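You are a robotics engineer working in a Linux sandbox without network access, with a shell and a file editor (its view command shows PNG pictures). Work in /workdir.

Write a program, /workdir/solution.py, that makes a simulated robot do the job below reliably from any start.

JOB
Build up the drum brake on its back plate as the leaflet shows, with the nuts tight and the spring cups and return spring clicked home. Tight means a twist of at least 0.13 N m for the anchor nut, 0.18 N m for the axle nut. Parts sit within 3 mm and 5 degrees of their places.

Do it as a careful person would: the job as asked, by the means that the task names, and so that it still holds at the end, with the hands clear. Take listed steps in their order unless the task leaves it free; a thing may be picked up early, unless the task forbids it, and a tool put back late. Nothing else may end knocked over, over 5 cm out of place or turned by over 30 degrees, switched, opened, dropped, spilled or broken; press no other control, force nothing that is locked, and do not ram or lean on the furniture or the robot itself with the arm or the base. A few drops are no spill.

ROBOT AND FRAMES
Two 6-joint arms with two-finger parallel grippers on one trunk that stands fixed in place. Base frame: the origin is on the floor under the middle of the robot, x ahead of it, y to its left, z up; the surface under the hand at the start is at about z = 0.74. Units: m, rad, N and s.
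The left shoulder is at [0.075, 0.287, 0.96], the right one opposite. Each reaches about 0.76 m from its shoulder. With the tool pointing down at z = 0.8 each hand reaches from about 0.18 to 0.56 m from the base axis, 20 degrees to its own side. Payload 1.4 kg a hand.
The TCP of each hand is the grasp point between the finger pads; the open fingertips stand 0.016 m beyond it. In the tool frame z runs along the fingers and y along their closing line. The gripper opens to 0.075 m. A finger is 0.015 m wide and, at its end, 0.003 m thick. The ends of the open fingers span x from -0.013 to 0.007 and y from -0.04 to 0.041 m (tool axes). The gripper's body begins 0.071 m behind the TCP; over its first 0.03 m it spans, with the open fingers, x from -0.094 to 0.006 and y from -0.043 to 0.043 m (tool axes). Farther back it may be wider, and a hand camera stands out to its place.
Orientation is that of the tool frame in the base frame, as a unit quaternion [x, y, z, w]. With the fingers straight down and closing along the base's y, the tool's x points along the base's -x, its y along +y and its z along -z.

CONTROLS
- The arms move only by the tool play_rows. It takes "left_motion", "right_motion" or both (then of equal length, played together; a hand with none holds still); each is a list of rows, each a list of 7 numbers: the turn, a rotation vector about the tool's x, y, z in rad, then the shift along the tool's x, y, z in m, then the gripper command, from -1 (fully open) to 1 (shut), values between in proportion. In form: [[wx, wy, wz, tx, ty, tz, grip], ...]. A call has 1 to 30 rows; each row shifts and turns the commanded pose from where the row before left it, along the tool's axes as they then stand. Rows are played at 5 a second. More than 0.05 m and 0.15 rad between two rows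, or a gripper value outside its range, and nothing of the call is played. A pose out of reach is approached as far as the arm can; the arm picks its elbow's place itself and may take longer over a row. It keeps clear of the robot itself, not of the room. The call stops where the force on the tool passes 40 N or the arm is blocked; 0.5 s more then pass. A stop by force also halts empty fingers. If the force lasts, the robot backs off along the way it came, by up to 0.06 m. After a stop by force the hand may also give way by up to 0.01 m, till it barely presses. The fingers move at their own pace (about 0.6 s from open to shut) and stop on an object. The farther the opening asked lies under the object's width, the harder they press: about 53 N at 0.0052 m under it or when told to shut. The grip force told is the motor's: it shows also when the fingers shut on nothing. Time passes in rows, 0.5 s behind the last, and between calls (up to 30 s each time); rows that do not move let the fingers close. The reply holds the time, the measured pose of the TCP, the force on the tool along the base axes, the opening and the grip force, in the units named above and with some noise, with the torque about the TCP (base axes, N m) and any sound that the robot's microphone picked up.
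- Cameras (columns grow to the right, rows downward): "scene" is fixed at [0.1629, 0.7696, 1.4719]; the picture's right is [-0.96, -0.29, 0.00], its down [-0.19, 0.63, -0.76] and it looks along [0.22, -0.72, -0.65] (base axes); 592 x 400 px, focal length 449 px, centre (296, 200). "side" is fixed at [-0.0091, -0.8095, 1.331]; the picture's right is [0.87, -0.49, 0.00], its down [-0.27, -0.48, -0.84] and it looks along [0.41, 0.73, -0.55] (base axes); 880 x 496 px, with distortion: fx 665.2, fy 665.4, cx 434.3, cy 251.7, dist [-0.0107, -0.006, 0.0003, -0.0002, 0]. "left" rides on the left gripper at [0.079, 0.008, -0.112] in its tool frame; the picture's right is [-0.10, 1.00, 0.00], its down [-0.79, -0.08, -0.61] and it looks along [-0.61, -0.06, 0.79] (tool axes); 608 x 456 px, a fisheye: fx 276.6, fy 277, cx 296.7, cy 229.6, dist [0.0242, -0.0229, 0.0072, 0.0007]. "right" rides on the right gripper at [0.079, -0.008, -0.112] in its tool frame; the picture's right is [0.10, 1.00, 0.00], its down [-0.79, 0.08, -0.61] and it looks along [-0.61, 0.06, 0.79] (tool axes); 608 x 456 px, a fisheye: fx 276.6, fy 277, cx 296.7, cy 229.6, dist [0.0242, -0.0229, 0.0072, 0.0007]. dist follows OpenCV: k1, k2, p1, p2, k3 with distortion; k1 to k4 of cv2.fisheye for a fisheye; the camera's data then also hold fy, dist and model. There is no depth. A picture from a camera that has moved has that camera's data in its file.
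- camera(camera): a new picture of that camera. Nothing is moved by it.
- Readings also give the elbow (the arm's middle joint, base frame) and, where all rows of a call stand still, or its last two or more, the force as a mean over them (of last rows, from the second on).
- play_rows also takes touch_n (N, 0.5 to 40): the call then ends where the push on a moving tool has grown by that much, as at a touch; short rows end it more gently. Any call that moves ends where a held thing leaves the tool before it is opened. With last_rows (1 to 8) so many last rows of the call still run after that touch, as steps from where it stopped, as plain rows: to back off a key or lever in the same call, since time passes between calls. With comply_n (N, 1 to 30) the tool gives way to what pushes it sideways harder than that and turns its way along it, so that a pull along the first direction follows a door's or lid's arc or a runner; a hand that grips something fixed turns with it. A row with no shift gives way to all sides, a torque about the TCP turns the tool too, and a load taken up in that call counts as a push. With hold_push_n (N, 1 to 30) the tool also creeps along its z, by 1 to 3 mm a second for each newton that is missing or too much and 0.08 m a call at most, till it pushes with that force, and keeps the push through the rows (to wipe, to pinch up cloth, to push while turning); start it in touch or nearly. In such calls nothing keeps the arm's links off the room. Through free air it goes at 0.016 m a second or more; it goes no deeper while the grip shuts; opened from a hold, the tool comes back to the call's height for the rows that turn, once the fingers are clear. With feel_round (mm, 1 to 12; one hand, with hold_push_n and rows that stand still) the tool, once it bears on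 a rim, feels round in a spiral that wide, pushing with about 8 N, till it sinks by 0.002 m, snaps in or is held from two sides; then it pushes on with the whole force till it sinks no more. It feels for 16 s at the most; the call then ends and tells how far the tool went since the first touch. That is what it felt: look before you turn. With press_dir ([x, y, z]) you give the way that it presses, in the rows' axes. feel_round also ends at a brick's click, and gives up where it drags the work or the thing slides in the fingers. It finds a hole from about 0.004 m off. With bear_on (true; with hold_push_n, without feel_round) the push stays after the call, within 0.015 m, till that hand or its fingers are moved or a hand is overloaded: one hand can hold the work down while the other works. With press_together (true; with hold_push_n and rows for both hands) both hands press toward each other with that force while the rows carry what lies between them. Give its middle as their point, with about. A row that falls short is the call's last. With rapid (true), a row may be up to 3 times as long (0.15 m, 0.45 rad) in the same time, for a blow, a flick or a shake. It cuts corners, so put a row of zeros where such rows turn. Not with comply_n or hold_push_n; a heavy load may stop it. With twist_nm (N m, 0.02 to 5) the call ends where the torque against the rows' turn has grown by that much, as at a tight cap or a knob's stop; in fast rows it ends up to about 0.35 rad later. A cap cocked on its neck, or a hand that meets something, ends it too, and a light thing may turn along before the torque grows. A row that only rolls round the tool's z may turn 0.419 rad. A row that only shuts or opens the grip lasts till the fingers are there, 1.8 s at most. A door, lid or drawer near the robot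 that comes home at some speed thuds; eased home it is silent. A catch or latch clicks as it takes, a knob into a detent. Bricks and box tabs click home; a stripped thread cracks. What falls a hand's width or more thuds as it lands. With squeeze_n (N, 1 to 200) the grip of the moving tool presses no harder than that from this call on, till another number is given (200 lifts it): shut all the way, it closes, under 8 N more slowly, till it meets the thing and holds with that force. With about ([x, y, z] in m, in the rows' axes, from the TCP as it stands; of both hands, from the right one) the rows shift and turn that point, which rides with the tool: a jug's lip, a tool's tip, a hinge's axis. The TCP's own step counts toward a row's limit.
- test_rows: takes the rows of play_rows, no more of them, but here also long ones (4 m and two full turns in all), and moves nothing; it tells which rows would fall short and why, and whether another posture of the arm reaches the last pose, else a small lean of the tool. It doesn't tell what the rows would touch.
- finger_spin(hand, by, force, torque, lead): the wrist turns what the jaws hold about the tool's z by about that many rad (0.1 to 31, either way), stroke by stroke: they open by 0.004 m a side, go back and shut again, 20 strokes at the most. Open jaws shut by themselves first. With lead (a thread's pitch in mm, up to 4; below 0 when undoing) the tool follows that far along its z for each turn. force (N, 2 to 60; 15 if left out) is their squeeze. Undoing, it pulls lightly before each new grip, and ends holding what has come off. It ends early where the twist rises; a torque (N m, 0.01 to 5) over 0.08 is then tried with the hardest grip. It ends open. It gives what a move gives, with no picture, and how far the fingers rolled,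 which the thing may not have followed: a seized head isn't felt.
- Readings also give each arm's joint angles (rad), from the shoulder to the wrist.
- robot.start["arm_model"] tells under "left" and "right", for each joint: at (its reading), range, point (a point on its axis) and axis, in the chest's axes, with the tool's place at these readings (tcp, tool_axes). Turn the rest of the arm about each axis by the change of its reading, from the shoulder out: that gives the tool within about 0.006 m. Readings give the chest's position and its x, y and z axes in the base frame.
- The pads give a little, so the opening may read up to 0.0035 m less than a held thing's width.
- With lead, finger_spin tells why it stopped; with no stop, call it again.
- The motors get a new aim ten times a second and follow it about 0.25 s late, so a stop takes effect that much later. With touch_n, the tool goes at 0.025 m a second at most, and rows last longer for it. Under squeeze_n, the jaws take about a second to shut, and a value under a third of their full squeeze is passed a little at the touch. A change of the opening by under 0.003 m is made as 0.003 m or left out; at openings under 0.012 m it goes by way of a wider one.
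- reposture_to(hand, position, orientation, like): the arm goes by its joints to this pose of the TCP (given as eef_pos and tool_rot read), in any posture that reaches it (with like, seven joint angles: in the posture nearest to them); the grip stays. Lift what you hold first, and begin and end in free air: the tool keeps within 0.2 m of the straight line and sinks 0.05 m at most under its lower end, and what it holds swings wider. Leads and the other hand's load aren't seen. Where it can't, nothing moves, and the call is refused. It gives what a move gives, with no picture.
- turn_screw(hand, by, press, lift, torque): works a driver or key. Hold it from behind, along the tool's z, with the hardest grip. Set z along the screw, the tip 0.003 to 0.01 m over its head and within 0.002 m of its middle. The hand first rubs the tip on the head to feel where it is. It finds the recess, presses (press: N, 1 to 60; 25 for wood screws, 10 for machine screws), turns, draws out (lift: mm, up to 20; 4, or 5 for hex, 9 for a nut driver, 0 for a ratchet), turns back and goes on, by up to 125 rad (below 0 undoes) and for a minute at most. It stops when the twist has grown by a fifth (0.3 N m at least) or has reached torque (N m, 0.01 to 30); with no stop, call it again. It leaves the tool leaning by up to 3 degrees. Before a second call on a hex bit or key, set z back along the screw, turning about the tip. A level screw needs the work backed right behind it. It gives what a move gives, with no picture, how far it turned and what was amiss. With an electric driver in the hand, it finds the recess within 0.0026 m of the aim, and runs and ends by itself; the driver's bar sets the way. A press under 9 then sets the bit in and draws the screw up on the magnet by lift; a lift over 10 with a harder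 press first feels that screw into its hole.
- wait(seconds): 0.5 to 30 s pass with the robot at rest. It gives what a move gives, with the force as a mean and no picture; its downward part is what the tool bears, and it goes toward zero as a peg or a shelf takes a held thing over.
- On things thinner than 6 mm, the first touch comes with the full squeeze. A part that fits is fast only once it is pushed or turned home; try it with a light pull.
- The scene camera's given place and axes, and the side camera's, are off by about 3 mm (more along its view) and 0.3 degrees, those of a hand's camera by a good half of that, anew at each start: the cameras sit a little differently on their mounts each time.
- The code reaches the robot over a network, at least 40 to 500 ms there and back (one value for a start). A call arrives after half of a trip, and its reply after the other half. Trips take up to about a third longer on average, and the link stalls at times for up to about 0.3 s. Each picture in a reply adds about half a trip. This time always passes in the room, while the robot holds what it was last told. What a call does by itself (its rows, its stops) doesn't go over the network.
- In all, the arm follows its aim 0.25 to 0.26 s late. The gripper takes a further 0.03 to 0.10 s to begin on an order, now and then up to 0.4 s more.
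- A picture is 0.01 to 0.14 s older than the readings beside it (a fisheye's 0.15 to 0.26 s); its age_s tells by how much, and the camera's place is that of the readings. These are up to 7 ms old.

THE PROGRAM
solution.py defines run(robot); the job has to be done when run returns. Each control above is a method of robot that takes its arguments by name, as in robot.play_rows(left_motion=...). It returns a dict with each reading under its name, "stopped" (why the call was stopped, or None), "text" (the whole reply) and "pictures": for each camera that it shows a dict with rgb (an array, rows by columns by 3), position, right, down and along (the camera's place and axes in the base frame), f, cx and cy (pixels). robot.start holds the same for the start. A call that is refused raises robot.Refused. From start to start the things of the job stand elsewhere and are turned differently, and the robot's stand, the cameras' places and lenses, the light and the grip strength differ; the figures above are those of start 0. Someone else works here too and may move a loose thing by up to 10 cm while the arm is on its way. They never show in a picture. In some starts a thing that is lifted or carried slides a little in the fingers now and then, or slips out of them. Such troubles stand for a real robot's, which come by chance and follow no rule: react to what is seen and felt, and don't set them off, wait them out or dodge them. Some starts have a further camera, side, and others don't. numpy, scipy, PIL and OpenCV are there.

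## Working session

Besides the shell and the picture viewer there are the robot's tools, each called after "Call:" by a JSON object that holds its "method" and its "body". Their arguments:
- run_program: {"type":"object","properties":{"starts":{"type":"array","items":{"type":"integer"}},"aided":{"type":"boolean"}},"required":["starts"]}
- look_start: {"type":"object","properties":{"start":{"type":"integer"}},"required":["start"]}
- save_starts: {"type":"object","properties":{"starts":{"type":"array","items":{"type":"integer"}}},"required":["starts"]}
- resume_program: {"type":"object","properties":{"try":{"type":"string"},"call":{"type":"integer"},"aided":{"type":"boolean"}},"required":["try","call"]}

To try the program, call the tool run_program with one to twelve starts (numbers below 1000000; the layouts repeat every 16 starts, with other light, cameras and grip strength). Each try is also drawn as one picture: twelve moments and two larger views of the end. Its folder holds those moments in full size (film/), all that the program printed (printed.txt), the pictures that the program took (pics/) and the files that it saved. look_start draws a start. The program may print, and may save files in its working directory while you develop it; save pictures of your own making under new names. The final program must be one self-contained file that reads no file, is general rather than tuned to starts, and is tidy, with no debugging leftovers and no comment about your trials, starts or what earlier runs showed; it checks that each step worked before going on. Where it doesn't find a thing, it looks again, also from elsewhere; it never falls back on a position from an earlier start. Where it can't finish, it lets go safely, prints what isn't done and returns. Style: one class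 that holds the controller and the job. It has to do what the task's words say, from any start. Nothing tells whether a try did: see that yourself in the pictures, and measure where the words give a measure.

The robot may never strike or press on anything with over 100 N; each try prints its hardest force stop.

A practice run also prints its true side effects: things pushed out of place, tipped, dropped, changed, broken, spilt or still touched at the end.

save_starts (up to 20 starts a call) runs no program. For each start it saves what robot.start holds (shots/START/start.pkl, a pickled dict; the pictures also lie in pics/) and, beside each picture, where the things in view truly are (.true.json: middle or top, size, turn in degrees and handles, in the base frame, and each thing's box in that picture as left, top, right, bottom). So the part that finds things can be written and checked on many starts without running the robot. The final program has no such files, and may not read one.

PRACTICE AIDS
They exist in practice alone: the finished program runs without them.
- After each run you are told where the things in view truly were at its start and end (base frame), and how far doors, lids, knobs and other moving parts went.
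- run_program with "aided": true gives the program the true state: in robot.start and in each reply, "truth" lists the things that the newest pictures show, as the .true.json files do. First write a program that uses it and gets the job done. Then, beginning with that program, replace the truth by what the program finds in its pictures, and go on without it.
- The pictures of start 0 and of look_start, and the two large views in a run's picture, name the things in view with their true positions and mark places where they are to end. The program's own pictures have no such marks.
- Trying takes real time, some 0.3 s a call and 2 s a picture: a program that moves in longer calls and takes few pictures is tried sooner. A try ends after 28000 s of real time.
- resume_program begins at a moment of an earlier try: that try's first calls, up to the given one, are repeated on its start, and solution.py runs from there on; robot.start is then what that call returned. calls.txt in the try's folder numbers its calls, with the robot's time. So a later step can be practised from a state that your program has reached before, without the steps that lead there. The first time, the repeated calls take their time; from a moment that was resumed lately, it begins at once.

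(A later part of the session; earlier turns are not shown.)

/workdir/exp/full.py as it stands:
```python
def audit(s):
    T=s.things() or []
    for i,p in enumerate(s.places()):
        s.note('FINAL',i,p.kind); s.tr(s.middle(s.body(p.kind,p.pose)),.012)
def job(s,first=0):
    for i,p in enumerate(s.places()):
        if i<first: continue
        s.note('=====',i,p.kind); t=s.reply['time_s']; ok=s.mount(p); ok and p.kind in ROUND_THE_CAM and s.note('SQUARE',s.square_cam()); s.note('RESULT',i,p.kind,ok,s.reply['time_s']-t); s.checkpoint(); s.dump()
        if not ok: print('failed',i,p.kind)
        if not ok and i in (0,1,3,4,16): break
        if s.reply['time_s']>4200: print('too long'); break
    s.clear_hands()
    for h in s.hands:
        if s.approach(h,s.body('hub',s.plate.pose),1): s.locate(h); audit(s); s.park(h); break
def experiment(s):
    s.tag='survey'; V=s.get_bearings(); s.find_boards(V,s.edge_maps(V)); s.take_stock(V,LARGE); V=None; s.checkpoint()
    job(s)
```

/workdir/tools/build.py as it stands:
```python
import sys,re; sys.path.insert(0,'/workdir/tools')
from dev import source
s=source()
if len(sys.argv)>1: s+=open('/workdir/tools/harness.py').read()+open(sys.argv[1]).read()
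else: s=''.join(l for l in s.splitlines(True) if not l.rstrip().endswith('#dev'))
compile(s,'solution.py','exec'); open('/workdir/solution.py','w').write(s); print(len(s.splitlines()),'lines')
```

```bash
cd /workdir && cat src/90_job* src/87_cam* src/85_fasten*
```

```text
    # ------------------------------------------------------------------ the job

    def place(self, kind, spot, levels, drops, lean=10, play=0, on=None, yaw=0, foot=(0, 0, 0), ways=()):
        """Where a part belongs, on the plate or on another part; lengths in mm, angles in degrees.

        It meets its pins at the levels over that place, and is let go between the two drops. Its foot is swept on
        with the lean, along any way or one of those given, and then has that much more play than a close fit."""
        base = next((part for part in self.mounted if part.kind == on), self.plate)
        return Record(kind=kind, pose=base.pose @ self.frame(np.multiply(spot, MM), (0, 0, yaw * DEG)), levels=np.multiply(levels, MM),
                      drops=np.arange(drops[0], drops[1] + 1, 2) * MM, lean=lean * DEG, play=play * MM, foot=np.multiply(foot, MM),
                      ways=list(ways))

    def places(self):
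        """The places of the parts, in the leaflet's order."""
        shoes = dict(zip(SIDES, ("left shoe", "right shoe")))
        anchor, steady, roller = ({side: np.multiply(pin, (1, side)) for side in SIDES} for pin in (ANCHOR_PIN, STEADY_PIN, ROLLER_PIN))
        yield from (self.place("anchor bush", (*anchor[side], 0), [36], (0, 16)) for side in SIDES)
        yield self.place("cam bush", (*CAM_HOLE, -12.6), [12.6], (0, 6), -8)
        yield from (self.place(shoes[side], (0, 0, 0), [25], (0, 0), 9, 2, foot=(*steady[side], 15), ways=[-side * Y]) for side in SIDES)
        yield self.place("camshaft", (*CAM_HOLE, -15.5), [24], (0, 12), -9, 2, yaw=90)
        yield from (self.place("roller", (*roller[side], 19), [12.5], (0, 8), 10, 4, shoes[side]) for side in SIDES)
        yield self.place("link", (ANCHOR_PIN[0], 0, 19), [17], (0, 10), 10, 1, ways=[X, -X])
        yield from (self.place("anchor nut", (*anchor[side], 24), [12], (7, 7)) for side in SIDES)
        yield from (self.place("steady spring", (*steady[side], 19), [21], (0, 10), 6, 5) for side in SIDES)
        yield from (self.place("cup", (*steady[side], 33.5), [6.5], (0, 0), 0) for side in SIDES)
        yield self.place("return spring", (SPRING_POST[0], 0, 19 + RING_WIRE - RING_RISE), [9.5], (0, 0), 8, 4, ways=[X, -X])
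        yield self.place("hub", (0, 0, 26), [70, 48], (0, 4), 6, 5)
        yield self.place("washer", (0, 0, 78), [18], (0, 8), 10, 1)
        yield self.place("axle nut", (0, 0, 82.2), [13.8], (8, 8))

    def sight_placed(self, views, place):
        """The part as views show it at its place, or caught higher up on its pin."""
        tilt, yaw = 0.02 if place.kind in ("left shoe", "right shoe", "link") else 0.005, 0.06 if KINDS[place.kind].order else 0
        fits, others = [], self.obstacles()
        for rise, snapping in [(0, True)] + [(rise, False) for rise in np.arange(0, place.levels[0] + 1e-6, 4 * MM)]:
            fit = self.body(place.kind, self.frame(UP * rise) @ place.pose)
            if snapping:
                self.snap(fit, views[-1], 2 * MM + place.play, (X, Y, 0.1 * Z))
            self.refine(fit, views, 0.8 * MM + place.play / 4, 1.5 * MM, tilt, yaw, (3, 2, 1.2, 0.8), others)
            fits.append((fit.score - 0.04 * snapping - 0.06 * (rise > 0 and "nut" not in place.kind), fit))
        part = max(fits, key=lambda entry: entry[0])[1]
        gap = self.twist(self.inverse(place.pose) @ part.pose)
        self.note("check", part.kind, np.array([f[0] for f in fits]), gap[:3] / MM, gap[3:] / DEG)  #dev
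        return part

    def sits(self, part, place):
        """Whether a part is seen in its place; a nut, whether it is on its pin; a clip, whether it was heard to snap home."""
        if place.kind in CLIPS:
            return self.snapped
        gap = self.twist(self.inverse(place.pose) @ part.pose)
        highest = place.levels[0] if "nut" in place.kind else 3 * MM
        turned = np.linalg.norm(gap[3:] * [1, 1, KINDS[place.kind].order == 1])
        return part.score > 0.12 and np.linalg.norm(gap[:2]) < 3 * MM + place.play and -3.5 * MM < gap[2] < highest and turned < 3.5 * DEG

    def check(self, hand, place):
        """Looks at a place, in doubt from two more sides; gives the part as it is seen there."""
        self.tag = "check " + place.kind  #dev
        views = [self.locate(hand)]
        part = self.sight_placed(views, place)
        if not self.sits(part, place):
            self.open_to(hand, 0.0)
            for side in SIDES:
                if self.approach(hand, self.body(place.kind, place.pose), side):
                    views.append(self.locate(hand))
            part = self.sight_placed(views, place)
        self.tr(self.middle(self.body(place.kind, place.pose)))  #dev
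        return part

    def bring(self, place):
        """Gets the part for a place into a hand, in a grip from which it can be mounted; gives that hand."""
        shunned = []
        for _ in range(10):
            part = self.fetch(place, shunned)
            if part is None:
                return None
            pick, stage = self.best_plan(part, place)
            self.note("plan", part.kind, pick and (pick.hand.name, round(float(pick.strain), 2), round(self.tilt(pick.pose) / DEG)), stage is not None)  #dev
            doubts = [other for other in self.loose if not other.seen and np.linalg.norm(self.middle(other) - self.middle(part)) < 0.1]
            if pick is None and doubts:
                self.inspect(min(doubts, key=lambda other: other.score))
            elif pick is None:
                shunned.append(part)
            elif self.take(part, pick):
                if stage is None:
                    return pick.hand
                self.set_down(pick.hand, stage)
        return None

    def bed_in(self, hand, place):
        """Stirs a shoe until its eye has dropped over the bush, centres a steady spring, and eases the push off any part but a clip."""
        if place.kind == "steady spring":
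            self.centre(hand, place)
        for _ in range(3 if "shoe" in place.kind else 0):
            if self.holding(hand):
                self.stir(hand, place, 0.0)
            if not self.holding(hand) or self.offset(hand, place)[2] < 2.5 * MM:
                break
        if place.kind not in CLIPS:
            self.relax(hand)

    def secure(self, part, place):
        """Tightens a nut that sits on its pin, and lists a part that sits as mounted; tells whether it is."""
        if "nut" in place.kind and not self.screw(part, place):
            return False
        self.mounted.append(part if "shoe" in place.kind or "nut" in place.kind else self.body(place.kind, place.pose))
        return True

    def mount(self, place):
        """Gets a part onto its place and fastens it, anew where that fails; tells whether it sits there."""
        self.site, self.spent = place, []
        for _ in range(6):
            hand = self.bring(place)
            if hand is None:
                return False
            on = self.put_on(hand, place)
            self.note("PUT", on)  #dev
            if on:
                self.bed_in(hand, place)
            elif self.holding(hand):
                self.put_aside(hand)
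                continue
            left = self.body(place.kind, place.pose) if self.holding(hand) else self.loose.pop()
            self.let_go(hand)
            if np.linalg.norm((self.middle(left) - self.carry(place.pose, left.shape.centre))[:2]) < 0.03:
                part = self.check(hand, place)
                if not self.sits(part, place):
                    left = part if part.score > 0.2 and part.kind != "return spring" else left
                elif self.secure(part, place):
                    return True
                elif part.misses < 4:
                    return False
            self.note("NOT SEATED")  #dev
            self.list_loose(left)
            left.seen = left.score > 0.2
        return False

    def build(self):
        """Mounts the parts in their order, as far as that succeeds."""
        views = self.get_bearings()
        self.find_boards(views, self.edge_maps(views))
        self.take_stock(views, LARGE)
        del views
        for place in self.places():
            if not self.mount(place):
                return
            if place.kind in ROUND_THE_CAM:
                self.cam_square = self.square_cam()
            self.done += 1

    def clear_hands(self):
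        """Sets down whatever is still held, and takes both hands away from the work."""
        for hand in self.hands:
            if self.holding(hand):
                self.put_aside(hand)
        for hand in sorted(self.hands, key=lambda hand: self.tool_pose(hand)[2, 3]):
            self.park(hand)

    def work_through(self):
        """Does the job, leaves the hands clear and says what isn't done."""
        for stage in (self.build, self.clear_hands):
            try:
                stage()
            except self.robot.Refused as refusal:
                print("A move was refused:", refusal)
                self.take_reply(self.reply, self.hands)
        undone = [place.kind for place in self.places()][self.done:] + ["camshaft set square"] * (not self.cam_square)
        print("Not done: " + ", ".join(undone) if undone else "The brake is built up.")

    # ------------------------------------------------------------------ keeping the camshaft square

    def sight_cam(self, cam, views):
        """Fits the mounted camshaft's turn to views; gives by how much it stands askew, or None where they don't show it."""
        fits = [self.body(cam.kind, cam.pose @ self.frame(turn=UP * turn * DEG)) for turn in range(-50, 51, 10) if views]
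        for fit, reaches in product(fits, ((3, 2), (1.2, 0.8))):
            self.refine(fit, views, 0.6 * MM, 0.6 * MM, 0, 0.15, reaches, self.obstacles(cam))
        fit = max(fits, key=lambda fit: fit.score, default=None)
        self.last_fit = fit  #dev
        if fit is None or fit.score < 0.18:
            return None
        cam.pose = self.frame(cam.pose[:3, 3], fit.pose[:3, :3])
        self.note("cam", fit.score, fit.amount, (self.heading(cam.pose) - self.heading(self.plate.pose)) / DEG % 180 - 90, (fit.pose - cam.pose)[:3, 3] / MM)  #dev
        return (self.heading(cam.pose) - self.heading(self.plate.pose)) % np.pi - np.pi / 2

    def turn_cam(self, cam, askew):
        """Grips the camshaft lightly by its head and turns it back, as far as there is room and reach for that."""
        axis, others, options = self.frame(cam.pose[:3, 3]), self.obstacles(cam), []
        turns = axis @ self.frames(np.zeros(3), self.spin(2, -askew * np.linspace(0, 1, 9))) @ self.inverse(axis)
        for pick in [pick for pick in self.picks(cam, NUDGES, CAM_PINCHES) if not pick.back][:40]:
            strains = self.strain(pick.hand, turns @ pick.pose, pick.opening, others)
            options.append((pick.strain + np.minimum(strains, 6).mean(), pick, turns[np.isfinite(np.cumsum(strains))]))
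        if options:
            _, pick, turns = min(options, key=lambda option: option[0])
            hand = pick.hand
            self.note("turn cam", hand.name, pick.strain, pick.width / MM, self.tilt(pick.pose) / DEG, len(turns))  #dev
            self.hover(pick)
            self.locate(hand)
            self.settle(hand, pick.pose, 1.6 * MM, self.led(hand, self.line(hand, pick.pose)))
            if self.shut(hand, pick.width, SPANNER_SQUEEZE):
                rows = self.aim_for(hand, self.solve(hand, turns @ self.tool_pose(hand)))
                self.work(hand, np.vstack([np.repeat(rows, 2, 0), np.tile(rows[-1], (8, 1))]), 1.1)
                self.relax(hand)
                cam.pose = turns[-1] @ cam.pose
            self.let_go(hand)

    def square_cam(self):
        """Looks whether the camshaft stands square, and turns it back where it has been nudged; tells whether it does now."""
        cam, self.spent = next(part for part in self.mounted if part.kind == "camshaft"), []
        self.tag = "square cam"  #dev
        for tries_left in range(5, -1, -1):
            hand = self.nearer_hand(cam)
            self.park(self.other(hand))
            self.open_to(hand, FULL_OPENING)
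            askew = self.sight_cam(cam, [self.locate(hand) for side in SIDES if self.approach(hand, cam, side)])
            self.tr(self.middle(cam), 0.01)  #dev
            if askew is None or abs(askew) < (2.2 if tries_left > 2 else 3) * DEG or not tries_left:
                return askew is not None and abs(askew) < 5 * DEG
            self.turn_cam(cam, askew)

    # ------------------------------------------------------------------ nuts and clips

    def spanner(self, nut, headings, tilt, rise=0.0):
        """The tool poses that pinch a nut near its top."""
        turns = self.tool_turn(np.asarray(headings), tilt)
        return self.frames(nut.pose[:3, 3] + UP * (nut.shape.high[2] - 2.5 * MM + rise) - turns @ PAD, turns)

    def swings(self, place):
        """The hands, tilts and ranges of heading, whole flats wide, with which a nut can be turned: unlike ones, the easiest first."""
        nut, bodies, options = self.body(place.kind, place.pose), self.obstacles(), []
        opening = PINCHES[place.kind][0][2] * MM + SPANNER_PLAY
        levels = ((-3 * MM, [self.plate]), (6 * MM, bodies), (place.levels[0] + 0.012, bodies))
        for hand in self.hands:
            headings = np.arctan2(*(place.pose[:3, 3] - hand.shoulder)[1::-1]) + np.arange(-120, 121, 5) * DEG
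            for tilt in TILTS[TILTS > -10 * DEG]:
                strains = np.max([self.strain(hand, self.spanner(nut, headings, tilt, rise), opening, near) for rise, near in levels], axis=0)
                for flats in (1, 2, 3):
                    worst = np.lib.stride_tricks.sliding_window_view(strains, 12 * flats + 1).max(1)
                    options += [Record(hand=hand, tilt=tilt, end=end, span=flats * 60 * DEG, opening=opening, cost=cost + 1.5 / flats)
                                for end, cost in zip(headings, worst) if np.isfinite(cost)]
        while options:
            best = min(options, key=lambda option: option.cost)
            yield best
            options = [option for option in options if option.hand is not best.hand or abs(option.tilt - best.tilt) > 12 * DEG
                       or abs(option.end + option.span / 2 - best.end - best.span / 2) > 28 * DEG]

    def sight_nut(self, hand, nut):
        """Finds how a nut's flats stand."""
        view, fits = self.locate(hand), []
        for turn in (0, 20, -20):
            fit = self.body(nut.kind, nut.pose @ self.frame(turn=UP * turn * DEG))
            self.refine(fit, [view], 0.4 * MM, 2 * MM, 0, 0.1, (2, 1.2, 0.8), self.obstacles())
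            fits.append((fit.score - 0.03 * bool(turn), fit))
        merit, fit = max(fits, key=lambda entry: entry[0])
        self.note("nut", np.array([f[0] for f in fits]), (fit.pose - nut.pose)[:3, 3] / MM, nut.left / MM, (self.heading(fit.pose) - self.heading(nut.pose)) / DEG)  #dev
        self.tr(self.middle(nut))  #dev
        if merit > 0.15:
            nut.pose = self.frame(nut.pose[:3, 3], UP * self.heading(fit.pose))

    def swing_back(self, swing, nut):
        """Takes the open fingers round over a nut to the far end of their swing, and down beside its flats."""
        hand, top = swing.hand, swing.end + swing.span + 8 * DEG
        now, start = swing.end + self.swing_left(swing), top - (top - self.heading(nut.pose) + np.pi / 2) % (60 * DEG)
        headings = np.r_[now, np.linspace(now, start, int(abs(start - now) / (7 * DEG)) + 2), start]
        poses = [*self.spanner(nut, headings, swing.tilt, 6 * MM), *(self.spanner(nut, start, swing.tilt, rise) for rise in (3 * MM, 0))]
        self.settle(hand, poses[-1], 3 * MM, self.led(hand, self.solve(hand, np.array(poses))))

    def swing_left(self, swing):
        """How far the hand can still turn before its swing ends."""
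        return (self.heading(self.tool_pose(swing.hand)) - swing.end + np.pi / 2) % (2 * np.pi) - np.pi / 2

    def stroke(self, swing, nut, pace):
        """Turns a lightly gripped nut on, by a pace per row, until the swing ends or the twist rises; tells if it rose."""
        hand, left = swing.hand, self.swing_left(swing)
        headings = swing.end + np.r_[np.linspace(left, 0, int(abs(left) / pace) + 2)[1:], 0]
        joints = self.solve(hand, self.spanner(nut, headings, swing.tilt))
        rows = self.led(hand, joints) + [self.strain_for(hand, row, PAD, -UP * 2) for row in joints]
        ran = self.play((hand, rows), twist_nm=0.15, squeeze_n=SPANNER_SQUEEZE)
        self.note("stroke", pace / DEG, left / DEG, self.swing_left(swing) / DEG, hand.width / MM, (self.carry(self.tool_pose(hand), PAD) - nut.pose[:3, 3]) / MM, np.array(self.reply[hand.name + "_wrist_torque"]), np.array(self.reply[hand.name + "_contact_force"]))  #dev
        return not ran or self.swing_left(swing) > 2.5 * DEG

    def turn_on(self, swing, nut, place):
        """Grips a nut and turns it through one swing, slowly near its seat; tells whether it has stopped turning."""
        hand, left, firm = swing.hand, self.swing_left(swing), False
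        far, flats = nut.left - THREAD_PITCH * left / (2 * np.pi) > 0.4 * MM, swing.opening - SPANNER_PLAY
        self.set_opening(hand, 0, squeeze_n=SPANNER_SQUEEZE)
        self.note("spanner", hand.width / MM, (self.carry(self.tool_pose(hand), PAD) - nut.pose[:3, 3]) / MM)  #dev
        nut.misses = 0 if flats - 4 * MM < hand.width < 1.16 * flats + 1.5 * MM else nut.misses + 1
        for _ in range(0 if nut.misses else 5):
            if not self.stroke(swing, nut, (7 if far else 2.5) * DEG):
                break
            firm = self.stands_firm(hand, place.kind)
            if firm or self.swing_left(swing) < 10 * DEG:
                break
        if not nut.misses:
            nut.left -= THREAD_PITCH * (left - self.swing_left(swing)) / (2 * np.pi)
            nut.pose = self.frame(place.pose[:3, 3] + UP * max(nut.left, 0), UP * (self.heading(self.tool_pose(hand)) + np.pi / 2))
        self.relax(hand)
        self.set_opening(hand, swing.opening, squeeze_n=200)
        return firm

    def stands_firm(self, hand, kind):
        """Twists a gripped nut with its proof torque, a few times over; tells whether it has stopped giving way."""
        torque = PROOF_TORQUE[kind]
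        for _ in range(4):
            before, joints = self.tool_pose(hand), hand.joints
            self.work(hand, [joints + self.strain_for(hand, joints, PAD, -UP, -torque * share) for share in (0.4, 0.7, 1, 1, 1, 1, 1, 1)],
                      1.0, squeeze_n=200)
            turned = -self.twist(self.tool_pose(hand) @ self.inverse(before))[5]
            self.note("proof", turned / DEG, hand.width / MM, np.array(self.reply[hand.name + "_wrist_torque"]))  #dev
            if turned < 0.4 * DEG:
                return hand.width > PINCHES[kind][0][2] * MM - 3 * MM
        return False

    def run_down(self, swing, nut, place):
        """Turns a nut on, swing by swing, until it stops turning; tells whether it has."""
        hand, firm = swing.hand, False
        self.note("swing", hand.name, swing.tilt / DEG, swing.end / DEG, swing.span / DEG, swing.cost)  #dev
        self.park(self.other(hand))
        self.open_to(hand, swing.opening)
        for count in range(int(24 * np.pi / swing.span)):
            if count == 0 or nut.misses:
                self.travel(hand, self.spanner(nut, swing.end + swing.span, swing.tilt, 0.014))
            if count % round(2 * np.pi / swing.span) == 0 or nut.misses:
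                self.sight_nut(hand, nut)
            self.swing_back(swing, nut)
            firm = self.turn_on(swing, nut, place)
            if firm or nut.misses and nut.misses % 2 == 0:
                break
        self.note("ran down", firm, nut.left / MM)  #dev
        self.rise(hand, 0.045)
        return firm

    def screw(self, nut, place):
        """Runs a nut that sits on its pin down the thread; tells whether it is tight.

        Where it stops turning before the thread's length is run down, or the fingers miss it, it is tried again from other sides."""
        nut.left, nut.misses, firm = THREAD_LENGTH, 0, False
        nut.pose = self.frame(place.pose[:3, 3] + UP * nut.left, UP * self.heading(nut.pose))
        for count, swing in enumerate(islice(self.swings(place), 6)):
            firm = self.run_down(swing, nut, place)
            if firm and nut.left < (0.15 + 0.15 * count) * THREAD_PITCH or nut.misses > 3 and nut.left > THREAD_LENGTH / 2:
                break
        return firm and nut.left < THREAD_PITCH

    def click_home(self, hand, place):
        """Presses the held clip down, each time harder, until it is heard to snap, and eases off; tells whether it has snapped."""
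        def press(spot, forces):
            self.work(hand, [self.pushing(hand, place, spot, push=-UP * force) for force in forces], 0.8)
            self.note("press", max(forces), self.offset(hand, place) / MM, self.snapped)  #dev

        here = self.offset(hand, place) * [1, 1, 0]
        press(here, (4, 5, 6, 7, 7, 7))
        for force in CLICK_FORCES:
            if not self.snapped and self.holding(hand) and self.offset(hand, place)[2] < place.levels[0] - 2.5 * MM:
                press(here, np.r_[np.linspace(7, force, 9)[1:], np.full(6, force), np.linspace(force, 5, 6)[1:], 5, 5])
        if self.holding(hand):
            press(self.offset(hand, place), (3, 2, 2, 2))
        return self.snapped
```

```bash
cd /workdir && cat src/30_arm* src/50_move*
```

```text
    # ------------------------------------------------------------------ the arms

    @staticmethod
    def spin(axis, angles):
        """Rotation matrices about one coordinate axis."""
        i, j = (axis + 1) % 3, (axis + 2) % 3
        turn = np.zeros(np.shape(angles) + (3, 3))
        turn[..., axis, axis] = 1
        turn[..., i, i] = turn[..., j, j] = np.cos(angles)
        turn[..., j, i] = np.sin(angles)
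        turn[..., i, j] = -np.sin(angles)
        return turn

    @staticmethod
    def frames(positions, turns):
        poses = np.zeros(np.broadcast_shapes(np.shape(positions)[:-1], turns.shape[:-2]) + (4, 4))
        poses[..., :3, :3], poses[..., :3, 3], poses[..., 3, 3] = turns, positions, 1
        return poses

    def tool_turn(self, heading, tilt):
        """The tool's axes with the fingers leaning from straight down toward a heading, and closing level."""
        return self.spin(2, heading) @ self.spin(1, -np.asarray(tilt)) @ DOWN

    @staticmethod
    def heading(pose):
        return np.arctan2(-pose[..., 0, 1], pose[..., 1, 1])

    @staticmethod
    def tilt(pose):
        return np.arctan2(-pose[..., 2, 0], -pose[..., 2, 2])

    def linkage(self, hand, joints):
        """The tool's pose, the elbow and the two wrist points for joint angles."""
        q = np.moveaxis(joints, -1, 0)
        yaw = hand.base[:3, :3] @ self.spin(2, hand.side * q[0])
        forearm = yaw @ self.spin(1, q[1] + q[2] - np.pi / 2)
        wrist = yaw @ self.spin(1, q[1] + q[2] + q[3] - np.pi)
        elbow = hand.base[:3, 3] + yaw @ [0.02, 0, 0] + yaw @ self.spin(1, q[1]) @ [0, 0, 0.264]
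        pitch_point = elbow + forearm @ [0.245, 0, 0.06]
        roll_point = pitch_point + wrist @ [0, 0, -0.074]
        turn = wrist @ self.spin(0, hand.side * (np.pi / 2 - q[4])) @ self.spin(2, -hand.side * q[5]) @ DOWN
        return self.frames(roll_point + turn @ WRIST_TO_TCP, turn), elbow, pitch_point, roll_point

    def forward(self, hand, joints):
        return self.linkage(hand, joints)[0]

    def solve(self, hand, poses):
        """Joint angles for tool poses; a pose out of reach gives a stretched arm, which is past a limit."""
        poses = self.inverse(hand.base) @ poses
        wrist = poses[..., :3, 3] - poses[..., :3, :3] @ WRIST_TO_TCP
        yaw = np.arctan2(wrist[..., 1], wrist[..., 0])
        rest = self.spin(2, -yaw) @ poses[..., :3, :3] @ DOWN
        pitch = np.arctan2(rest[..., 0, 2], rest[..., 2, 2])
        lean = -np.arcsin(np.clip(rest[..., 1, 2], -1, 1))
        roll = np.arctan2(rest[..., 1, 0], rest[..., 1, 1])
        out = np.hypot(wrist[..., 0], wrist[..., 1]) - 0.02 + 0.074 * np.sin(pitch)
        up = wrist[..., 2] + 0.074 * np.cos(pitch)
        upper, fore = 0.264, np.hypot(0.245, 0.06)
        bend = np.arccos(np.clip((out ** 2 + up ** 2 - upper ** 2 - fore ** 2) / (2 * upper * fore), -1, 1))
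        lift = np.arctan2(out, up) - np.arctan2(fore * np.sin(bend), upper + fore * np.cos(bend))
        elbow = bend + np.arctan2(0.06, 0.245)
        return np.stack([hand.side * yaw, lift, elbow, pitch - lift - elbow + np.pi, np.pi / 2 - hand.side * lean,
                         -hand.side * roll], -1)

    def strain_for(self, hand, joints, point, force, torque=0.0):
        """How far the joints' commands must lead for a point of the tool to push with a force and twist about the upright."""
        here, moved = self.forward(hand, joints), self.forward(hand, joints + np.eye(6) * 1e-5)
        shifts, turns = (moved - here)[:, :3] @ np.r_[point, 1], moved[:, 1, :3] @ here[0, :3] - here[1, :3] @ here[0, :3]
        return (shifts @ force + turns * torque) / 1e-5 / STIFFNESS

    @staticmethod
    def slack(joints):
        """How far, in rad, joint angles stay inside their limits."""
        return np.minimum(joints - JOINT_LOW, JOINT_HIGH - joints).min(-1)

    @staticmethod
    def joint_error(model, joints, lag=0.0):
        """True minus read joint angles: offset, a share that grows with the angle, and backlash."""
        return model[:6] + model[6:12] * (joints - JOINT_MIDDLE) + model[12:18] * lag

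    def set_model(self, hand, model):
        """Takes over an arm's errors: those of its joints, and a shift and tilt about the posture where it was trued."""
        hand.model, hand.base = model, self.frame(hand.shoulder)
        home, bent = self.forward(hand, JOINT_HOME + [np.zeros(6), model[:6]])[:, :3, 3]
        hand.base = self.frame(home + model[18:21], (*model[21:], 0)) @ self.frame(hand.shoulder - bent)

    def true_joints(self, hand):
        return hand.joints + self.joint_error(hand.model, hand.joints, hand.lag) + hand.local

    def tool_pose(self, hand):
        return self.forward(hand, self.true_joints(hand))

    def aim_for(self, hand, joints):
        """The readings at which the arm truly has these joint angles."""
        return joints - self.joint_error(hand.model, joints - hand.model[:6]) - hand.local

    def make_hand(self, name):
        mount = self.frame(CAMERA_MOUNT[name][:3], CAMERA_MOUNT[name][3:])
        side = -8 * SIDE[name]
        balls = [(x, y, -77, 14) for x in np.linspace(-81, -8, 5) for y in (-30, -10, 10, 30)]
        balls += [(1, y, z, 4.5) for y in np.linspace(-39, 39, 9) for z in (-68, -86)]
        balls += [(x, y, -68, 4.5) for x in np.linspace(-90, -9, 9) for y in (-39, 39)]
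        balls += [(-44, 0, z, 32) for z in (-105, -128, -150, -175)] + [(x, side, -124, 4.5) for x in np.linspace(-10, 70, 11)]
        balls += [(87, side, -122, 14)] + [(87 + x, side + y, z - 122, 6) for x, z in ((11, -2), (2, 11)) for y in (-8, 8)]
        return Record(name=name, side=SIDE[name], shoulder=SHOULDER[name], base=self.frame(SHOULDER[name]),
                      balls=np.array(balls) * MM, given_mount=mount, mount=mount, model=np.zeros(len(ARM_MEAN)),
                      local=np.zeros(6), joints=None, command=None, lag=np.zeros(6),
                      opening=FULL_OPENING, width=FULL_OPENING, held=None, grip=None, grasp=None, hold=0.0)

    def take_reply(self, reply, lost=()):
        """Keeps the readings of a reply; the hands in lost no longer know their commanded pose."""
        self.reply = reply
        self.listen(reply)
        for hand in self.hands:
            position, turn = reply[hand.name + "_eef_pos"], Rotation.from_quat(reply[hand.name + "_tool_rot"]).as_matrix()
            hand.joints = self.solve(hand, hand.base @ self.frame(position - hand.shoulder, turn))
            hand.width = reply[hand.name + "_grip_width"]
            if hand.command is None or any(hand is other for other in lost):
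                hand.command = hand.joints
            hand.lag = np.clip((hand.command - hand.joints) / PLAY, -1, 1)

    def listen(self, reply):
        """Notes whether a clip was last heard to snap home or to pop off."""
        for sound in re.findall(r"snap|click|pop", " ".join(re.findall(r"heard:.*", reply["text"]))):
            self.snapped = sound != "pop"
            self.note("HEARD", sound)  #dev

    def play(self, *tracks, **options):
        """Plays (hand, commanded joint angles per row) tracks together; tells whether they ran to their end."""
        tracks = [(hand, self.within_row_limits(hand, path)) for hand, path in tracks]
        count = max(len(path) for _, path in tracks)
        for first in range(0, count, 30):
            motions = {}
            for hand, path in tracks:
                path = np.array([hand.command] + [path[min(i, len(path) - 1)] for i in range(first, min(first + 30, count))])
                poses = self.forward(hand, path)
                steps = [self.twist(self.inverse(a) @ b) for a, b in zip(poses, poses[1:])]
                grip = 1 - 2 * hand.opening / FULL_OPENING
                motions[hand.name + "_motion"] = [np.r_[step[3:], step[:3], grip].round(7).tolist() for step in steps]
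                hand.command = path[-1]
            reply = self.robot.play_rows(**motions, **options)
            self.take_reply(reply, [hand for hand, _ in tracks if reply["stopped"]])
            if "out of reach" in reply["text"]: self.note("REACH", re.findall(r"out of reach.*", reply["text"])[0][40:150])  #dev
            if reply["stopped"]:
                self.note("stopped", reply["stopped"])  #dev
                self.stops += 1
                return False
        return True

    def spaced(self, hand, corners, pace=1.0):
        """Rows along straight joint moves through the corners, at a share of the top pace."""
        dense = np.vstack([corners[:1]] + [np.linspace(a, b, 21)[1:] for a, b in zip(corners, corners[1:])])
        poses = self.forward(hand, dense)
        shifts = np.linalg.norm(np.diff(poses[:, :3, 3], axis=0), axis=1) / 0.042
        turns = np.linalg.norm(np.diff(poses[:, :3, :3], axis=0), axis=(1, 2)) / np.sqrt(2) / 0.125
        bends = np.abs(np.diff(dense, axis=0)).max(1) / 0.16
        way = np.r_[0, np.cumsum(np.maximum.reduce([shifts, turns, bends]) / pace + 1e-9)]
        marks = np.linspace(0, way[-1], int(np.ceil(way[-1])) + 1)[1:]
        return np.stack([np.interp(marks, way, column) for column in dense.T], 1)

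    @staticmethod
    def shaken(rows, first, last):
        """The rows with a dither on top, whose size (in dead bands) goes from first to last, and a plain row to end."""
        beats = np.arange(len(rows)) // 2
        size = np.linspace(first, last, beats[-1] + 1)[beats] * (-1.0) ** beats
        return np.vstack([rows + size[:, None] * DITHER, rows[-1:]])

    def settle(self, hand, pose, tolerance=2.5 * MM, lead=None):
        """Goes to a pose in free air and shakes the friction out of the joints, again if it rests too far off."""
        goal = self.aim_for(hand, self.solve(hand, pose))
        lead = self.spaced(hand, [hand.command, goal], 0.5) if lead is None else lead
        for size in (1.45, 1.35, 1.35, 1.6):
            if not self.play((hand, np.vstack([lead, self.shaken(np.tile(goal, (14, 1)), size, 0.65)]))):
                return
            hand.command = goal + 0.6 * (hand.joints - goal)
            hand.lag, lead = (hand.command - hand.joints) / PLAY, goal[None]
            miss = self.carry(self.tool_pose(hand), PAD) - self.carry(pose, PAD)
            self.note("settle", hand.name, (hand.joints - goal) / DEG, miss / MM)  #dev
            if np.linalg.norm(miss * [1, 1, 0.7]) < tolerance:
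                return

    def set_opening(self, hand, opening, **options):
        hand.opening = float(np.clip(opening, 0, FULL_OPENING))
        self.play((hand, [hand.command]), **options)

    def finger_balls(self, opening):
        """Balls (x, y, z, radius) in the tool frame that fill the fingers."""
        balls = []
        for z in (14.5, 11.5, 8, 4, -1, -7, -14, -23, -34, -46, -57):
            low, high, thick = (np.interp(-z, -FINGER[:, 0], FINGER[:, k]) for k in (1, 2, 3))
            for x in np.linspace(low + thick / 2, min(high, 6) - thick / 2, int((high - low) / (thick * 0.7 + 1)) + 1):
                balls += [(x, side * (opening / MM + thick) / 2, z, thick / 2) for side in (1, -1)]
        return np.array(balls) * MM

    def look(self, hand):
        """A picture from a hand's camera, with the pose that the arm's model gives it and the gripper masked out."""
        reply = self.robot.camera(camera=hand.name)
        self.listen(reply)
        view = self.make_view(reply["pictures"][hand.name])
        view.hand, view.joints, view.lag, view.width = hand, hand.joints, hand.lag, hand.width
        view.pose = self.tool_pose(hand) @ hand.mount
        view.lit = view.free.copy()
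        self.mask_gripper(view)
        self.keep(view)  #dev
        return view

    def mask_gripper(self, view):
        back = self.inverse(view.hand.mount)
        corners = np.array([[(x, y, z) for x in (low, high) for y in (-0.5, thick)] for z, low, high, thick in FINGER]) * MM
        pieces = [(corners[k:k + 2].reshape(-1, 3) + [0, view.width / 2, 0]) * [1, side, 1]
                  for k in range(len(FINGER) - 1) for side in (1, -1)]
        grid = np.meshgrid(np.linspace(-0.095, 0.012, 5), np.linspace(-0.05, 0.05, 7), (-0.06, -0.2))
        mask = np.zeros_like(view.lit)
        for piece in (*pieces, np.stack(grid, -1).reshape(-1, 3)):
            pixels = self.lens_project(view.lens, self.carry(back, piece))
            cv2.fillPoly(mask, [cv2.convexHull(np.round(pixels).astype(np.int32))], 1)
        view.free, view.fields = view.lit & (1 - cv2.dilate(mask, np.ones((5, 5)))), None

    # ------------------------------------------------------------------ moving clear of things

    def table_height(self):
        return self.plate.pose[2, 3] - PLATE_HEIGHT

    def obstacles(self, *but):
        stand = self.body("stand", self.plate.pose)
        return [body for body in (self.plate, stand, self.surroundings, *self.boards, *self.mounted, *self.loose)
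                if not any(body is other for other in but)]

    def arm_balls(self, hand, joints, opening, load=None):
        """Balls that fill a hand, its forearm and what it holds: centres per posture, radii, and which are fingers."""
        fingers = self.finger_balls(opening)
        balls = np.vstack([fingers, hand.balls] + ([] if load is None else [load]))
        pose, elbow, pitch_point, roll_point = self.linkage(hand, joints)
        centres = balls[:, :3] @ np.swapaxes(pose[..., :3, :3], -1, -2) + pose[..., None, :3, 3]
        outward = pitch_point - hand.shoulder
        across = np.cross(UP, outward) / np.linalg.norm(outward[..., :2], axis=-1, keepdims=True)
        motor = roll_point + np.cross(across, roll_point - pitch_point)
        links = np.stack([motor, pitch_point] + [elbow + (pitch_point - elbow) * share for share in (0, 0.25, 0.5, 0.75)], -2)
        radii = np.r_[balls[:, 3], 0.045, np.full(5, 0.055)]
        return np.concatenate([centres, links], -2), radii, np.arange(len(radii)) < len(fingers)

    def gaps(self, hand, joints, opening, bodies, load=None, limit=0.03, alone=False):
        """Per posture and ball, the room left to the table, the bodies, the trunk and the other arm."""
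        centres, radii, fingers = self.arm_balls(hand, joints, opening, load)
        room = np.empty(centres.shape[:-1])
        for group, largest in ((radii <= 0.02, 0.02), (radii > 0.02, 0.055)):
            room[..., group] = self.distance(bodies, centres[..., group, :], limit + largest)
        room = np.minimum(room, centres[..., 2] - self.table_height())
        for front, side, top in TRUNK:
            room = np.minimum(room, np.linalg.norm(np.maximum(np.abs(centres) - [front, side, top], 0), axis=-1))
        room = np.minimum(room, np.linalg.norm(centres - hand.shoulder + UP * 0.02, axis=-1) - 0.09)
        other = self.other(hand)
        theirs, their_radii, _ = self.arm_balls(other, self.true_joints(other), other.opening)
        large = their_radii > 0.006
        if not alone and np.linalg.norm(centres[..., -6:, None, :] - theirs[-6:], axis=-1).min() < 0.45:
            for centre, radius in zip(theirs[large], their_radii[large]):
                room = np.minimum(room, np.linalg.norm(centres - centre, axis=-1) - radius - 0.02)
        return np.minimum(room - radii, limit), fingers

    def other(self, hand):
        return self.hands[hand is self.hands[0]]

    def nearer_hand(self, body):
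        return min(self.hands, key=lambda hand: np.linalg.norm(hand.shoulder - body.pose[:3, 3]))

    def load_balls(self, hand):
        """Small balls along the outlines of what the hand holds, in the tool frame."""
        if hand.held is None:
            return None
        balls = hand.held.shape.balls
        balls = balls[::max(1, len(balls) // 90)]
        return np.c_[self.carry(hand.grip, balls[:, :3]), balls[:, 3]]

    def raised(self, hand, pose, rise):
        """Joint angles along a way up from a pose that draws back toward the shoulder where reach runs out."""
        back = (hand.shoulder - pose[:3, 3]) * [1, 1, 0]
        steps = np.arange(0, 0.2, 0.004)[:, None] * back / np.linalg.norm(back)
        way = []
        for height in np.linspace(0, rise, int(rise / 0.02) + 2):
            joints = self.solve(hand, self.frames(pose[:3, 3] + UP * height + steps, pose[:3, :3]))
            way.append(joints[np.argmax(np.minimum(self.slack(joints), 0.1)) if height else 0])
        return np.array(way)

    def passage(self, hand, start, pose):
        """A way between two poses, up, across and down, as low as leaves room: the room that it lacks, and its legs with their paces."""
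        bodies, load, best = self.obstacles(), self.load_balls(hand), None
        for level in (0, *np.arange(0.84, 1.05, 0.03)):
            up, down = (self.raised(hand, end, max(level - end[2, 3], 0)) for end in (start, pose))
            across = np.linspace(up[-1], down[-1], 25)
            room = self.gaps(hand, np.vstack([up, across, down[::-1]]), hand.opening, bodies, load)[0].min(1)
            ends = np.r_[room[:len(up)] - min(room[0] - 0.003, 0.012), room[-len(down):] - min(room[-1] - 0.003, 0.012)]
            travelled = np.linalg.norm(np.diff(self.forward(hand, across)[:, :3], axis=0) * [0.1, 0.1, 0.1, 1], axis=(1, 2)).sum()
            lack = -min(room[len(up):-len(down)].min() - min(0.025, 0.004 + 0.3 * travelled), ends.min())
            if best is None or lack < best[0] - 0.001:
                best = lack, [(up, 0.45), (across[[0, -1]], 1.0), (down[::-1], 0.45)]
            if lack <= 0:
                break
        return best

    def route(self, hand, pose):
        """Rows of true joint angles to a pose, by a detour where the direct passage is too tight."""
        start = self.tool_pose(hand)
        lack, legs = self.passage(hand, start, pose)
        for stance in DETOURS:
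            if lack > 5 * MM:
                via = self.stance(hand, *stance)
                first, second = self.passage(hand, start, via), self.passage(hand, via, pose)
                if max(first[0], second[0]) < lack - 3 * MM:
                    lack, legs = max(first[0], second[0]), first[1] + second[1]
        self.note("route", hand.name, -lack / MM, len(legs))  #dev
        rows = [self.spaced(hand, corners, pace) for corners, pace in legs if np.abs(corners[0] - corners[-1]).max() > 1e-4]
        return np.vstack([*rows, legs[-1][0][-1:]])

    def led(self, hand, rows):
        """Commands for rows of true joint angles, each joint led by its dead band in the way that it moves."""
        aims = self.aim_for(hand, rows)
        speed = np.diff(np.vstack([hand.joints, aims]), axis=0)
        lead, leads = np.clip((hand.command - hand.joints) / PLAY, -1, 1), []
        for step in speed:
            lead = np.clip(lead + step / (0.3 * DEG), -0.9, 0.9)
            leads.append(lead * PLAY)
        return aims + leads

    def within_row_limits(self, hand, rows):
        """The rows, with more put between those that lie too far apart."""
        rows = np.vstack([hand.command, rows])
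        while True:
            poses = self.forward(hand, rows)
            shifts = np.linalg.norm(np.diff(poses[:, :3, 3], axis=0), axis=1) / 0.048
            turns = np.linalg.norm(np.diff(poses[:, :3, :3], axis=0), axis=(1, 2)) / np.sqrt(2) / 0.143
            counts = np.maximum(shifts, turns).astype(int) + 1
            if counts.max() == 1:
                return rows[1:]
            rows = np.vstack([rows[:1]] + [np.linspace(a, b, count + 1)[1:] for a, b, count in zip(rows, rows[1:], counts)])

    def glide(self, *tracks):
        """Plays (hand, true joint angles per row) tracks through free air.

        What the hands then lag by beyond their dead bands is load or drift, and is taken into their commands."""
        self.play(*[(hand, self.led(hand, np.vstack([rows] + [rows[-1:]] * 2))) for hand, rows in tracks])
        for hand, _ in tracks:
            hand.command = hand.joints + hand.lag * PLAY

    def travel(self, hand, pose, exact=True):
        """Goes to a pose by a free way; exactly, or within a few millimetres."""
        hand.local = np.zeros(6)
        rows = self.route(hand, pose)
        if exact:
            self.settle(hand, pose, lead=self.led(hand, rows))
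        else:
            self.glide((hand, rows))

    def open_to(self, hand, opening):
        """Has the fingers take an opening with their next move, after rising as far as that needs."""
        for _ in range(3):
            room, fingers = self.gaps(hand, self.true_joints(hand)[None], opening, self.obstacles())
            if opening != hand.opening and room[0, fingers].min() < 5 * MM:
                self.rise(hand, 0.03)
        hand.opening = opening

    def stance(self, hand, x, out, z, heading, tilt):
        """A tool pose given for either hand alike: out and heading count toward the hand's own side."""
        return self.frame((x, -hand.side * out, z), self.tool_turn(-hand.side * heading * DEG, tilt * DEG))

    def move_both(self, poses):
        """Moves both hands at once, high over the table."""
        tracks = []
        for hand, pose in zip(self.hands, poses):
            hand.local = np.zeros(6)
            rows = self.spaced(hand, np.array([self.true_joints(hand), self.solve(hand, pose)]))
            tracks.append((hand, np.vstack([rows, rows[-1:]])))
        self.glide(*tracks)

    def park(self, hand):
        pose = self.stance(hand, *PARKED)
        if np.linalg.norm(self.tool_pose(hand)[:3, 3] - pose[:3, 3]) > 0.04:
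            self.travel(hand, pose, exact=False)

    def survey(self):
        """Pictures of the whole table from both hands, which keep apart by going round in opposite senses."""
        views = []
        for number, stances in enumerate(zip(SURVEY, SURVEY[::-1])):
            for hand in self.hands:
                hand.opening = FULL_OPENING if number < 3 else 0.0
            self.move_both([self.stance(hand, *stance) for hand, stance in zip(self.hands, stances)])
            views += [self.look(hand) for hand in self.hands]
        return views

    def get_bearings(self):
        """Finds the plate and calibrates the cameras and arms; gives the views of the table."""
        self.move_both([self.stance(hand, *PARKED) for hand in self.hands])
        self.find_plate()
        views = self.survey()
        for hand in self.hands:
            self.calibrate_mount(hand, [view for view in views if view.hand is hand and view.width > FULL_OPENING - MM])
        for view in views:
            self.mask_gripper(view)
        self.calibrate(views)
        self.move_both([self.stance(hand, *PARKED) for hand in self.hands])
        for hand in self.hands:
            views += self.circle_plate(hand)
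            self.park(hand)
        self.calibrate_arms(self.sightings, True)
        for view in views:
            self.repose(view)
        return views

    def circle_plate(self, hand):
        """Close views of the plate from several sides."""
        centre, views = self.plate.pose[:3, 3], []
        bearing = np.arctan2(*(centre - hand.shoulder)[1::-1])
        for turn, tilt in ((-50, 20), (0, 40), (0, 5), (50, 20)):
            heading = bearing + turn * DEG
            backs = np.arange(0.0, 0.2, 0.01)[:, None] * [np.cos(bearing), np.sin(bearing), 0]
            poses = self.frames(centre + UP * 0.135 - backs, self.tool_turn(heading, tilt * DEG))
            reachable = np.flatnonzero(self.slack(self.solve(hand, poses)) > 0.12)
            if len(reachable):
                self.travel(hand, poses[reachable[0]])
                views.append(self.look(hand))
                sighting = self.sight_plate(views[-1], 10)
                views[-1].fields = None
                self.sightings += [sighting] if sighting else []
        return views
```

```bash
cd /workdir && python tools/build.py exp/full.py && cat tools/sec.sh && grep RESULT runs/021_start84/log.txt | cut -c1-160 && (export OMP_NUM_THREADS=1 OPENBLAS_NUM_THREADS=1; time python tools/dry.py 35 2>&1 | tail -5)
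```

```text
2725 lines
sec () 
{ 
    sed -n "/===== $2 /,/RESULT $2 /p" runs/${R:-021}_start$1/log.txt | grep -v -E " (settle|sight|route|large|CHECKPOINT|board|calibrated) " | cut -d' ' -f1,4- | cut -c1-${W:-190}
}
105 323 732 RESULT 0 anchor bush True 166
135 405 829 RESULT 1 anchor bush True 82
198 598 1048 RESULT 2 cam bush True 193
359 1107 1869 RESULT 3 left shoe True 509
400 1232 2071 RESULT 4 right shoe True 126
473 1440 2340 RESULT 5 camshaft True 208
759 2344 3693 RESULT 6 roller True 903
925 2677 4030 RESULT 7 roller False 334
1052 2961 4263 RESULT 8 link True 284
1203 3421 4731 RESULT 9 anchor nut False 461
1489 4263 5856 RESULT 10 anchor nut True 841
anchor bush True 68 3; anchor bush True 70 3; cam bush True 54 4; left shoe True 72 2; right shoe True 71 2; sq True camshaft True 105 10; sq True roller True 91 11; sq True roller True 92 12; link True 58 3; anchor nut False 1074 38; anchor nut False 1032 36; steady spring True 74 4; steady spring True 72 3; cup True 65 2; cup True 66 3; sq True return spring True 159 25; hub True 105 4; washer True 70 3; axle nut False 1015 32; 
real	3m24.474s
user	3m20.101s
sys	0m1.991s
```

```bash
cd /workdir && . tools/sec.sh; W=150 sec 84 6 | grep -v "settle\|route" | head -70
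```

```text
473 ===== 6 roller
477 inspected roller [0.5599 -0.2755 0.7597] 1.71e-06 0.679 roller/0:0.68 cup/180:0.24 cup/180:0.23
477 plan roller ('right', 1.78, 48) False
480 resight roller 0.201 [-0.2776 -0.9834 -0.3471]
486 shut right 20.7 19.7 54.4
488 held roller [0.31 0.26 0.20 0.18 0.09 0.24] [-0.84 0.01 -0.63 -0.02 1.03 0.02]
494 located 0.22 [-0.375 -0.6425 -0.0647]
494 held roller [0.27 0.22 0.07 0.12 -0.01 0.12] [-0.88 0.12 -0.39 -0.03 0.00 0.03]
494 offset [1.40 1.19 25.54]
499 located 0.242 [-0.13 -1.35 0.09]
499 held roller [0.31 0.26 0.14 0.27 0.02 0.10] [-1.18 0.19 0.23 -0.04 0.76 0.03]
499 offset [-2.01 2.52 0.16]
504 touched [-8.58 3.29 0.94] [0.5279 -0.8493 0]
505 swept [-1.48 -4.17 -3.71]
506 lowered [-1.91 -4.22 9.53] 8
511 wiggled [-1.65 -3.63 10.41] 4.53 [1.59 2.68 2.11] [-0.73 -1.22 -1.05] [-0.845 0.994 -0.5068] [-0.02 -2.45 -0.56]
511 PUT True
515 located 0.228 [-1.25 -0.43 -0.02]
515 check roller [0.0054 0.0275 -0.0465 -0.079 -0.02] [-1.57 -0.42 -0.77] [-0.0008 -0.0015 -0]
517 located 0.214 [0.36 -1.46 -0.50]
519 located 0.27 [-1.42 0.41 -0.45]
519 check roller [0.0101 0.0299 -0.0645 -0.0912 -0.0497] [-1.90 0.02 -0.84] [0.0068 -0.007 -0.0001]
519 NOT SEATED
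523 stock roller [0.6472 -0.0433 0.7974] 0 {'anchor nut': 0.18, 'cup': 0.2, 'roller': 0.4}
528 inspected roller [0.6754 0.1323 0.7592] 0 0.47 roller/0:0.47 cup/154:0.17 cup/167:0.14
528 plan roller ('left', 0.9, 58) True
532 resight roller 0.199 [3.83 2.59 0.13]
538 shut left 20.7 19.7 55.4
542 held roller [0.39 0.34 0.37 0.34 0.05 0.26] [0.22 -0.06 0.32 -0.00 0.11 -0.00]
552 inspected roller [0.4446 -0.0933 0.7482] 1.71e-06 0.724 roller/0:0.72 roller/90:0.28 roller/90:0.20
552 plan roller ('right', 1.01, 48) False
556 resight roller 0.374 [0.61 -3.46 -0.16]
560 shut right 20.7 19.7 55.2
562 held roller [0.14 0.09 0.03 0.04 -0.04 0.08] [-0.66 0.09 0.14 -0.02 -0.11 0.02]
568 located 0.222 [-0.23 -2.29 -0.27]
568 held roller [0.24 0.19 0.08 0.12 -0.05 0.06] [-0.88 -0.01 0.81 -0.07 0.59 0.08]
568 offset [-5.07 0.45 1.42]
573 located 0.225 [-0.91 -2.96 -0.34]
573 held roller [0.20 0.14 0.01 0.10 -0.02 0.02] [-0.43 -0.13 0.11 0.02 0.43 -0.02]
573 offset [-0.30 -0.77 6.41]
575 touched [-4.09 5.45 -0.42] [0.5267 -0.8501 0]
576 swept [0.96 -4.08 0.28]
577 lowered [4.08 -2.90 14.01] 8
579 located 0.217 [-0.11 -3.47 -0.92]
579 held roller [0.20 0.15 0.02 0.15 -0.02 0.04] [-0.98 -0.08 1.00 -0.13 0.87 0.15]
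582 touched [-5.71 4.44 -1.19] [0.5267 -0.8501 0]
583 swept [0.7911 0.9424 0.4183]
584 lowered [2.25 0.71 12.52] 8
586 located 0.208 [-2.19 -2.17 -0.31]
586 held roller [0.20 0.15 0.02 0.11 -0.05 0.02] [-0.62 -0.12 0.43 -0.03 0.79 0.03]
591 pecked [2.80 0.02 0.35]
592 lowered [7.69 1.18 12.33] 8
594 located 0.218 [-0.82 -1.39 -0.26]
594 held roller [0.25 0.20 0.07 0.14 -0.02 0.10] [-0.97 -0.01 0.98 -0.02 0.94 0.02]
599 touched [-3.87 4.54 -9.09] [0.5267 -0.8501 0]
600 swept [1.04 3.67 -11.87]
601 lowered [5.26 6.10 1.45] 8
606 wiggled [6.80 6.08 0.06] 7.36 [1.27 0.72 -0.24] [-1.26 -1.24 -0.30] [-2.57 2.90 -0.47] [2.56 -2.37 1.02]
608 located 0.197 [-0.13 -3.28 -0.93]
608 held roller [0.22 0.16 0.07 0.13 0.03 -0.07] [-0.92 -0.13 0.93 -0.03 0.81 0.03]
613 touched [0.14 2.64 0.19] [0.5267 -0.8501 0]
614 swept [1.38 2.38 -3.64]
615 lowered [-1.61 1.03 8.53] 8
620 wiggled [-2.50 1.55 8.94] 4.54 [0.82 2.14 0.13] [-0.63 -1.89 0.75] [-0.47 2.12 -0.57] [0.27 -2.36 -0.31]
620 PUT True
624 located 0.247 [-0.04 -1.00 -0.51]
624 check roller [0.0048 0.0057 -0.0524 -0.0455 -0.0693] [1.01 -0.57 -1.06] [0.0043 0.0054 -0]
626 located 0.22 [0.32 -1.06 -0.27]
628 located 0.31 [-1.32 0.15 -0.72]
628 check roller [0.0316 0.0355 -0.0661 -0.0752 -0.0608] [-0.09 -1.04 -0.72] [0.0055 0.0019 -0.0001]
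```

```bash
cd /workdir && ls shots | head -50 | tr '\n' ' '; ls runs/021_start84 | head -30; cat tools/plans.py; cat tools/ck.py
```

```text
0 1 10 11 12 13 14 15 2 3 4 5 6 7 8 9 calls.txt
ck105.pkl
ck1052.pkl
ck1203.pkl
ck135.pkl
ck1489.pkl
ck198.pkl
ck359.pkl
ck400.pkl
ck473.pkl
ck61.pkl
ck759.pkl
ck925.pkl
film
film.png
log.txt
pics
printed.txt
replies.txt
solution.py
state.pkl
import sys; sys.path.insert(0,'/workdir/tools')
from stock import *
import time
def withtrue(s):
    run=[r for r in RUNS if r.endswith('start'+str(s))][0]; J,V,T=get(run,only=lambda k:False)
    for kind,pose,odds in pickle.load(open('tmp/pipe/%s.true'%run,'rb')): b=J.body(kind,pose@J.likenesses(kind)[-1] if pose[2,2]<-.9 and M.KINDS[kind].reversible else pose); b.odds=odds; b.seen=True; J.loose.append(b)
    for b in J.loose:
        if b.kind=='return spring' and int(s)%16 in (4,7,8,13): b.pose=J.boards[0].pose@J.frame(np.add(M.SPRING_BLOCKS,(0,0,-4.35))*1e-3)
    for h in J.hands: h.joints=J.solve(h,J.stance(h,*M.PARKED))
    return J
if __name__=='__main__':
  only=os.environ.get('ONLY')
  for s in sys.argv[1:]:
    J=withtrue(s); out=[]; t0=time.time()
    for p in J.places():
        part=max([b for b in J.loose if b.kind==p.kind],key=lambda b:.2*abs(b.pose[2,2])-.3*np.linalg.norm(J.middle(b)-p.pose[:3,3]))
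        if not only or any(o in p.kind for o in only.split(',')):
            pick,stage=J.best_plan(part,p); n=1
            near=min(J.hands,key=lambda h:np.linalg.norm(h.shoulder-J.middle(part)))
            if not pick: out.append('%s(t%.0f) NONE[%d]'%(p.kind,tilt(part),len(J.picks(part,M.NUDGES))))
            elif stage is not None or J.least>1.6 or pick.hand is not near and J.tilt(pick.pose)>40*DEG or only: out.append('%s(t%.0f) %s%s t%.0f s%.1f/%.1f%s'%(p.kind,tilt(part),pick.hand.name[0],'' if pick.hand is near else 'X',J.tilt(pick.pose)/DEG,pick.strain,J.least,'' if stage is None else ' via%d'%n))
        J.loose=[b for b in J.loose if b is not part]; J.mounted.append(J.body(p.kind,p.pose))
    print('L%d'%(int(s)%16),J.plate.pose[:2,3].round(2),'%.0fs'%(time.time()-t0),'; '.join(out),flush=True)
# load a checkpoint offline: J=ck('021_start93',513)
import sys; sys.path.insert(0,'/workdir/tools')
from runs import *
def ck(run,n):
    J=Job(Stub())
    class U(pickle.Unpickler):
        def persistent_load(_,k): return J.shapes[k]
    d,extra=U(open('/workdir/runs/%s/ck%d.pkl'%(run,n),'rb')).load(); vars(J).update(d); return J
```

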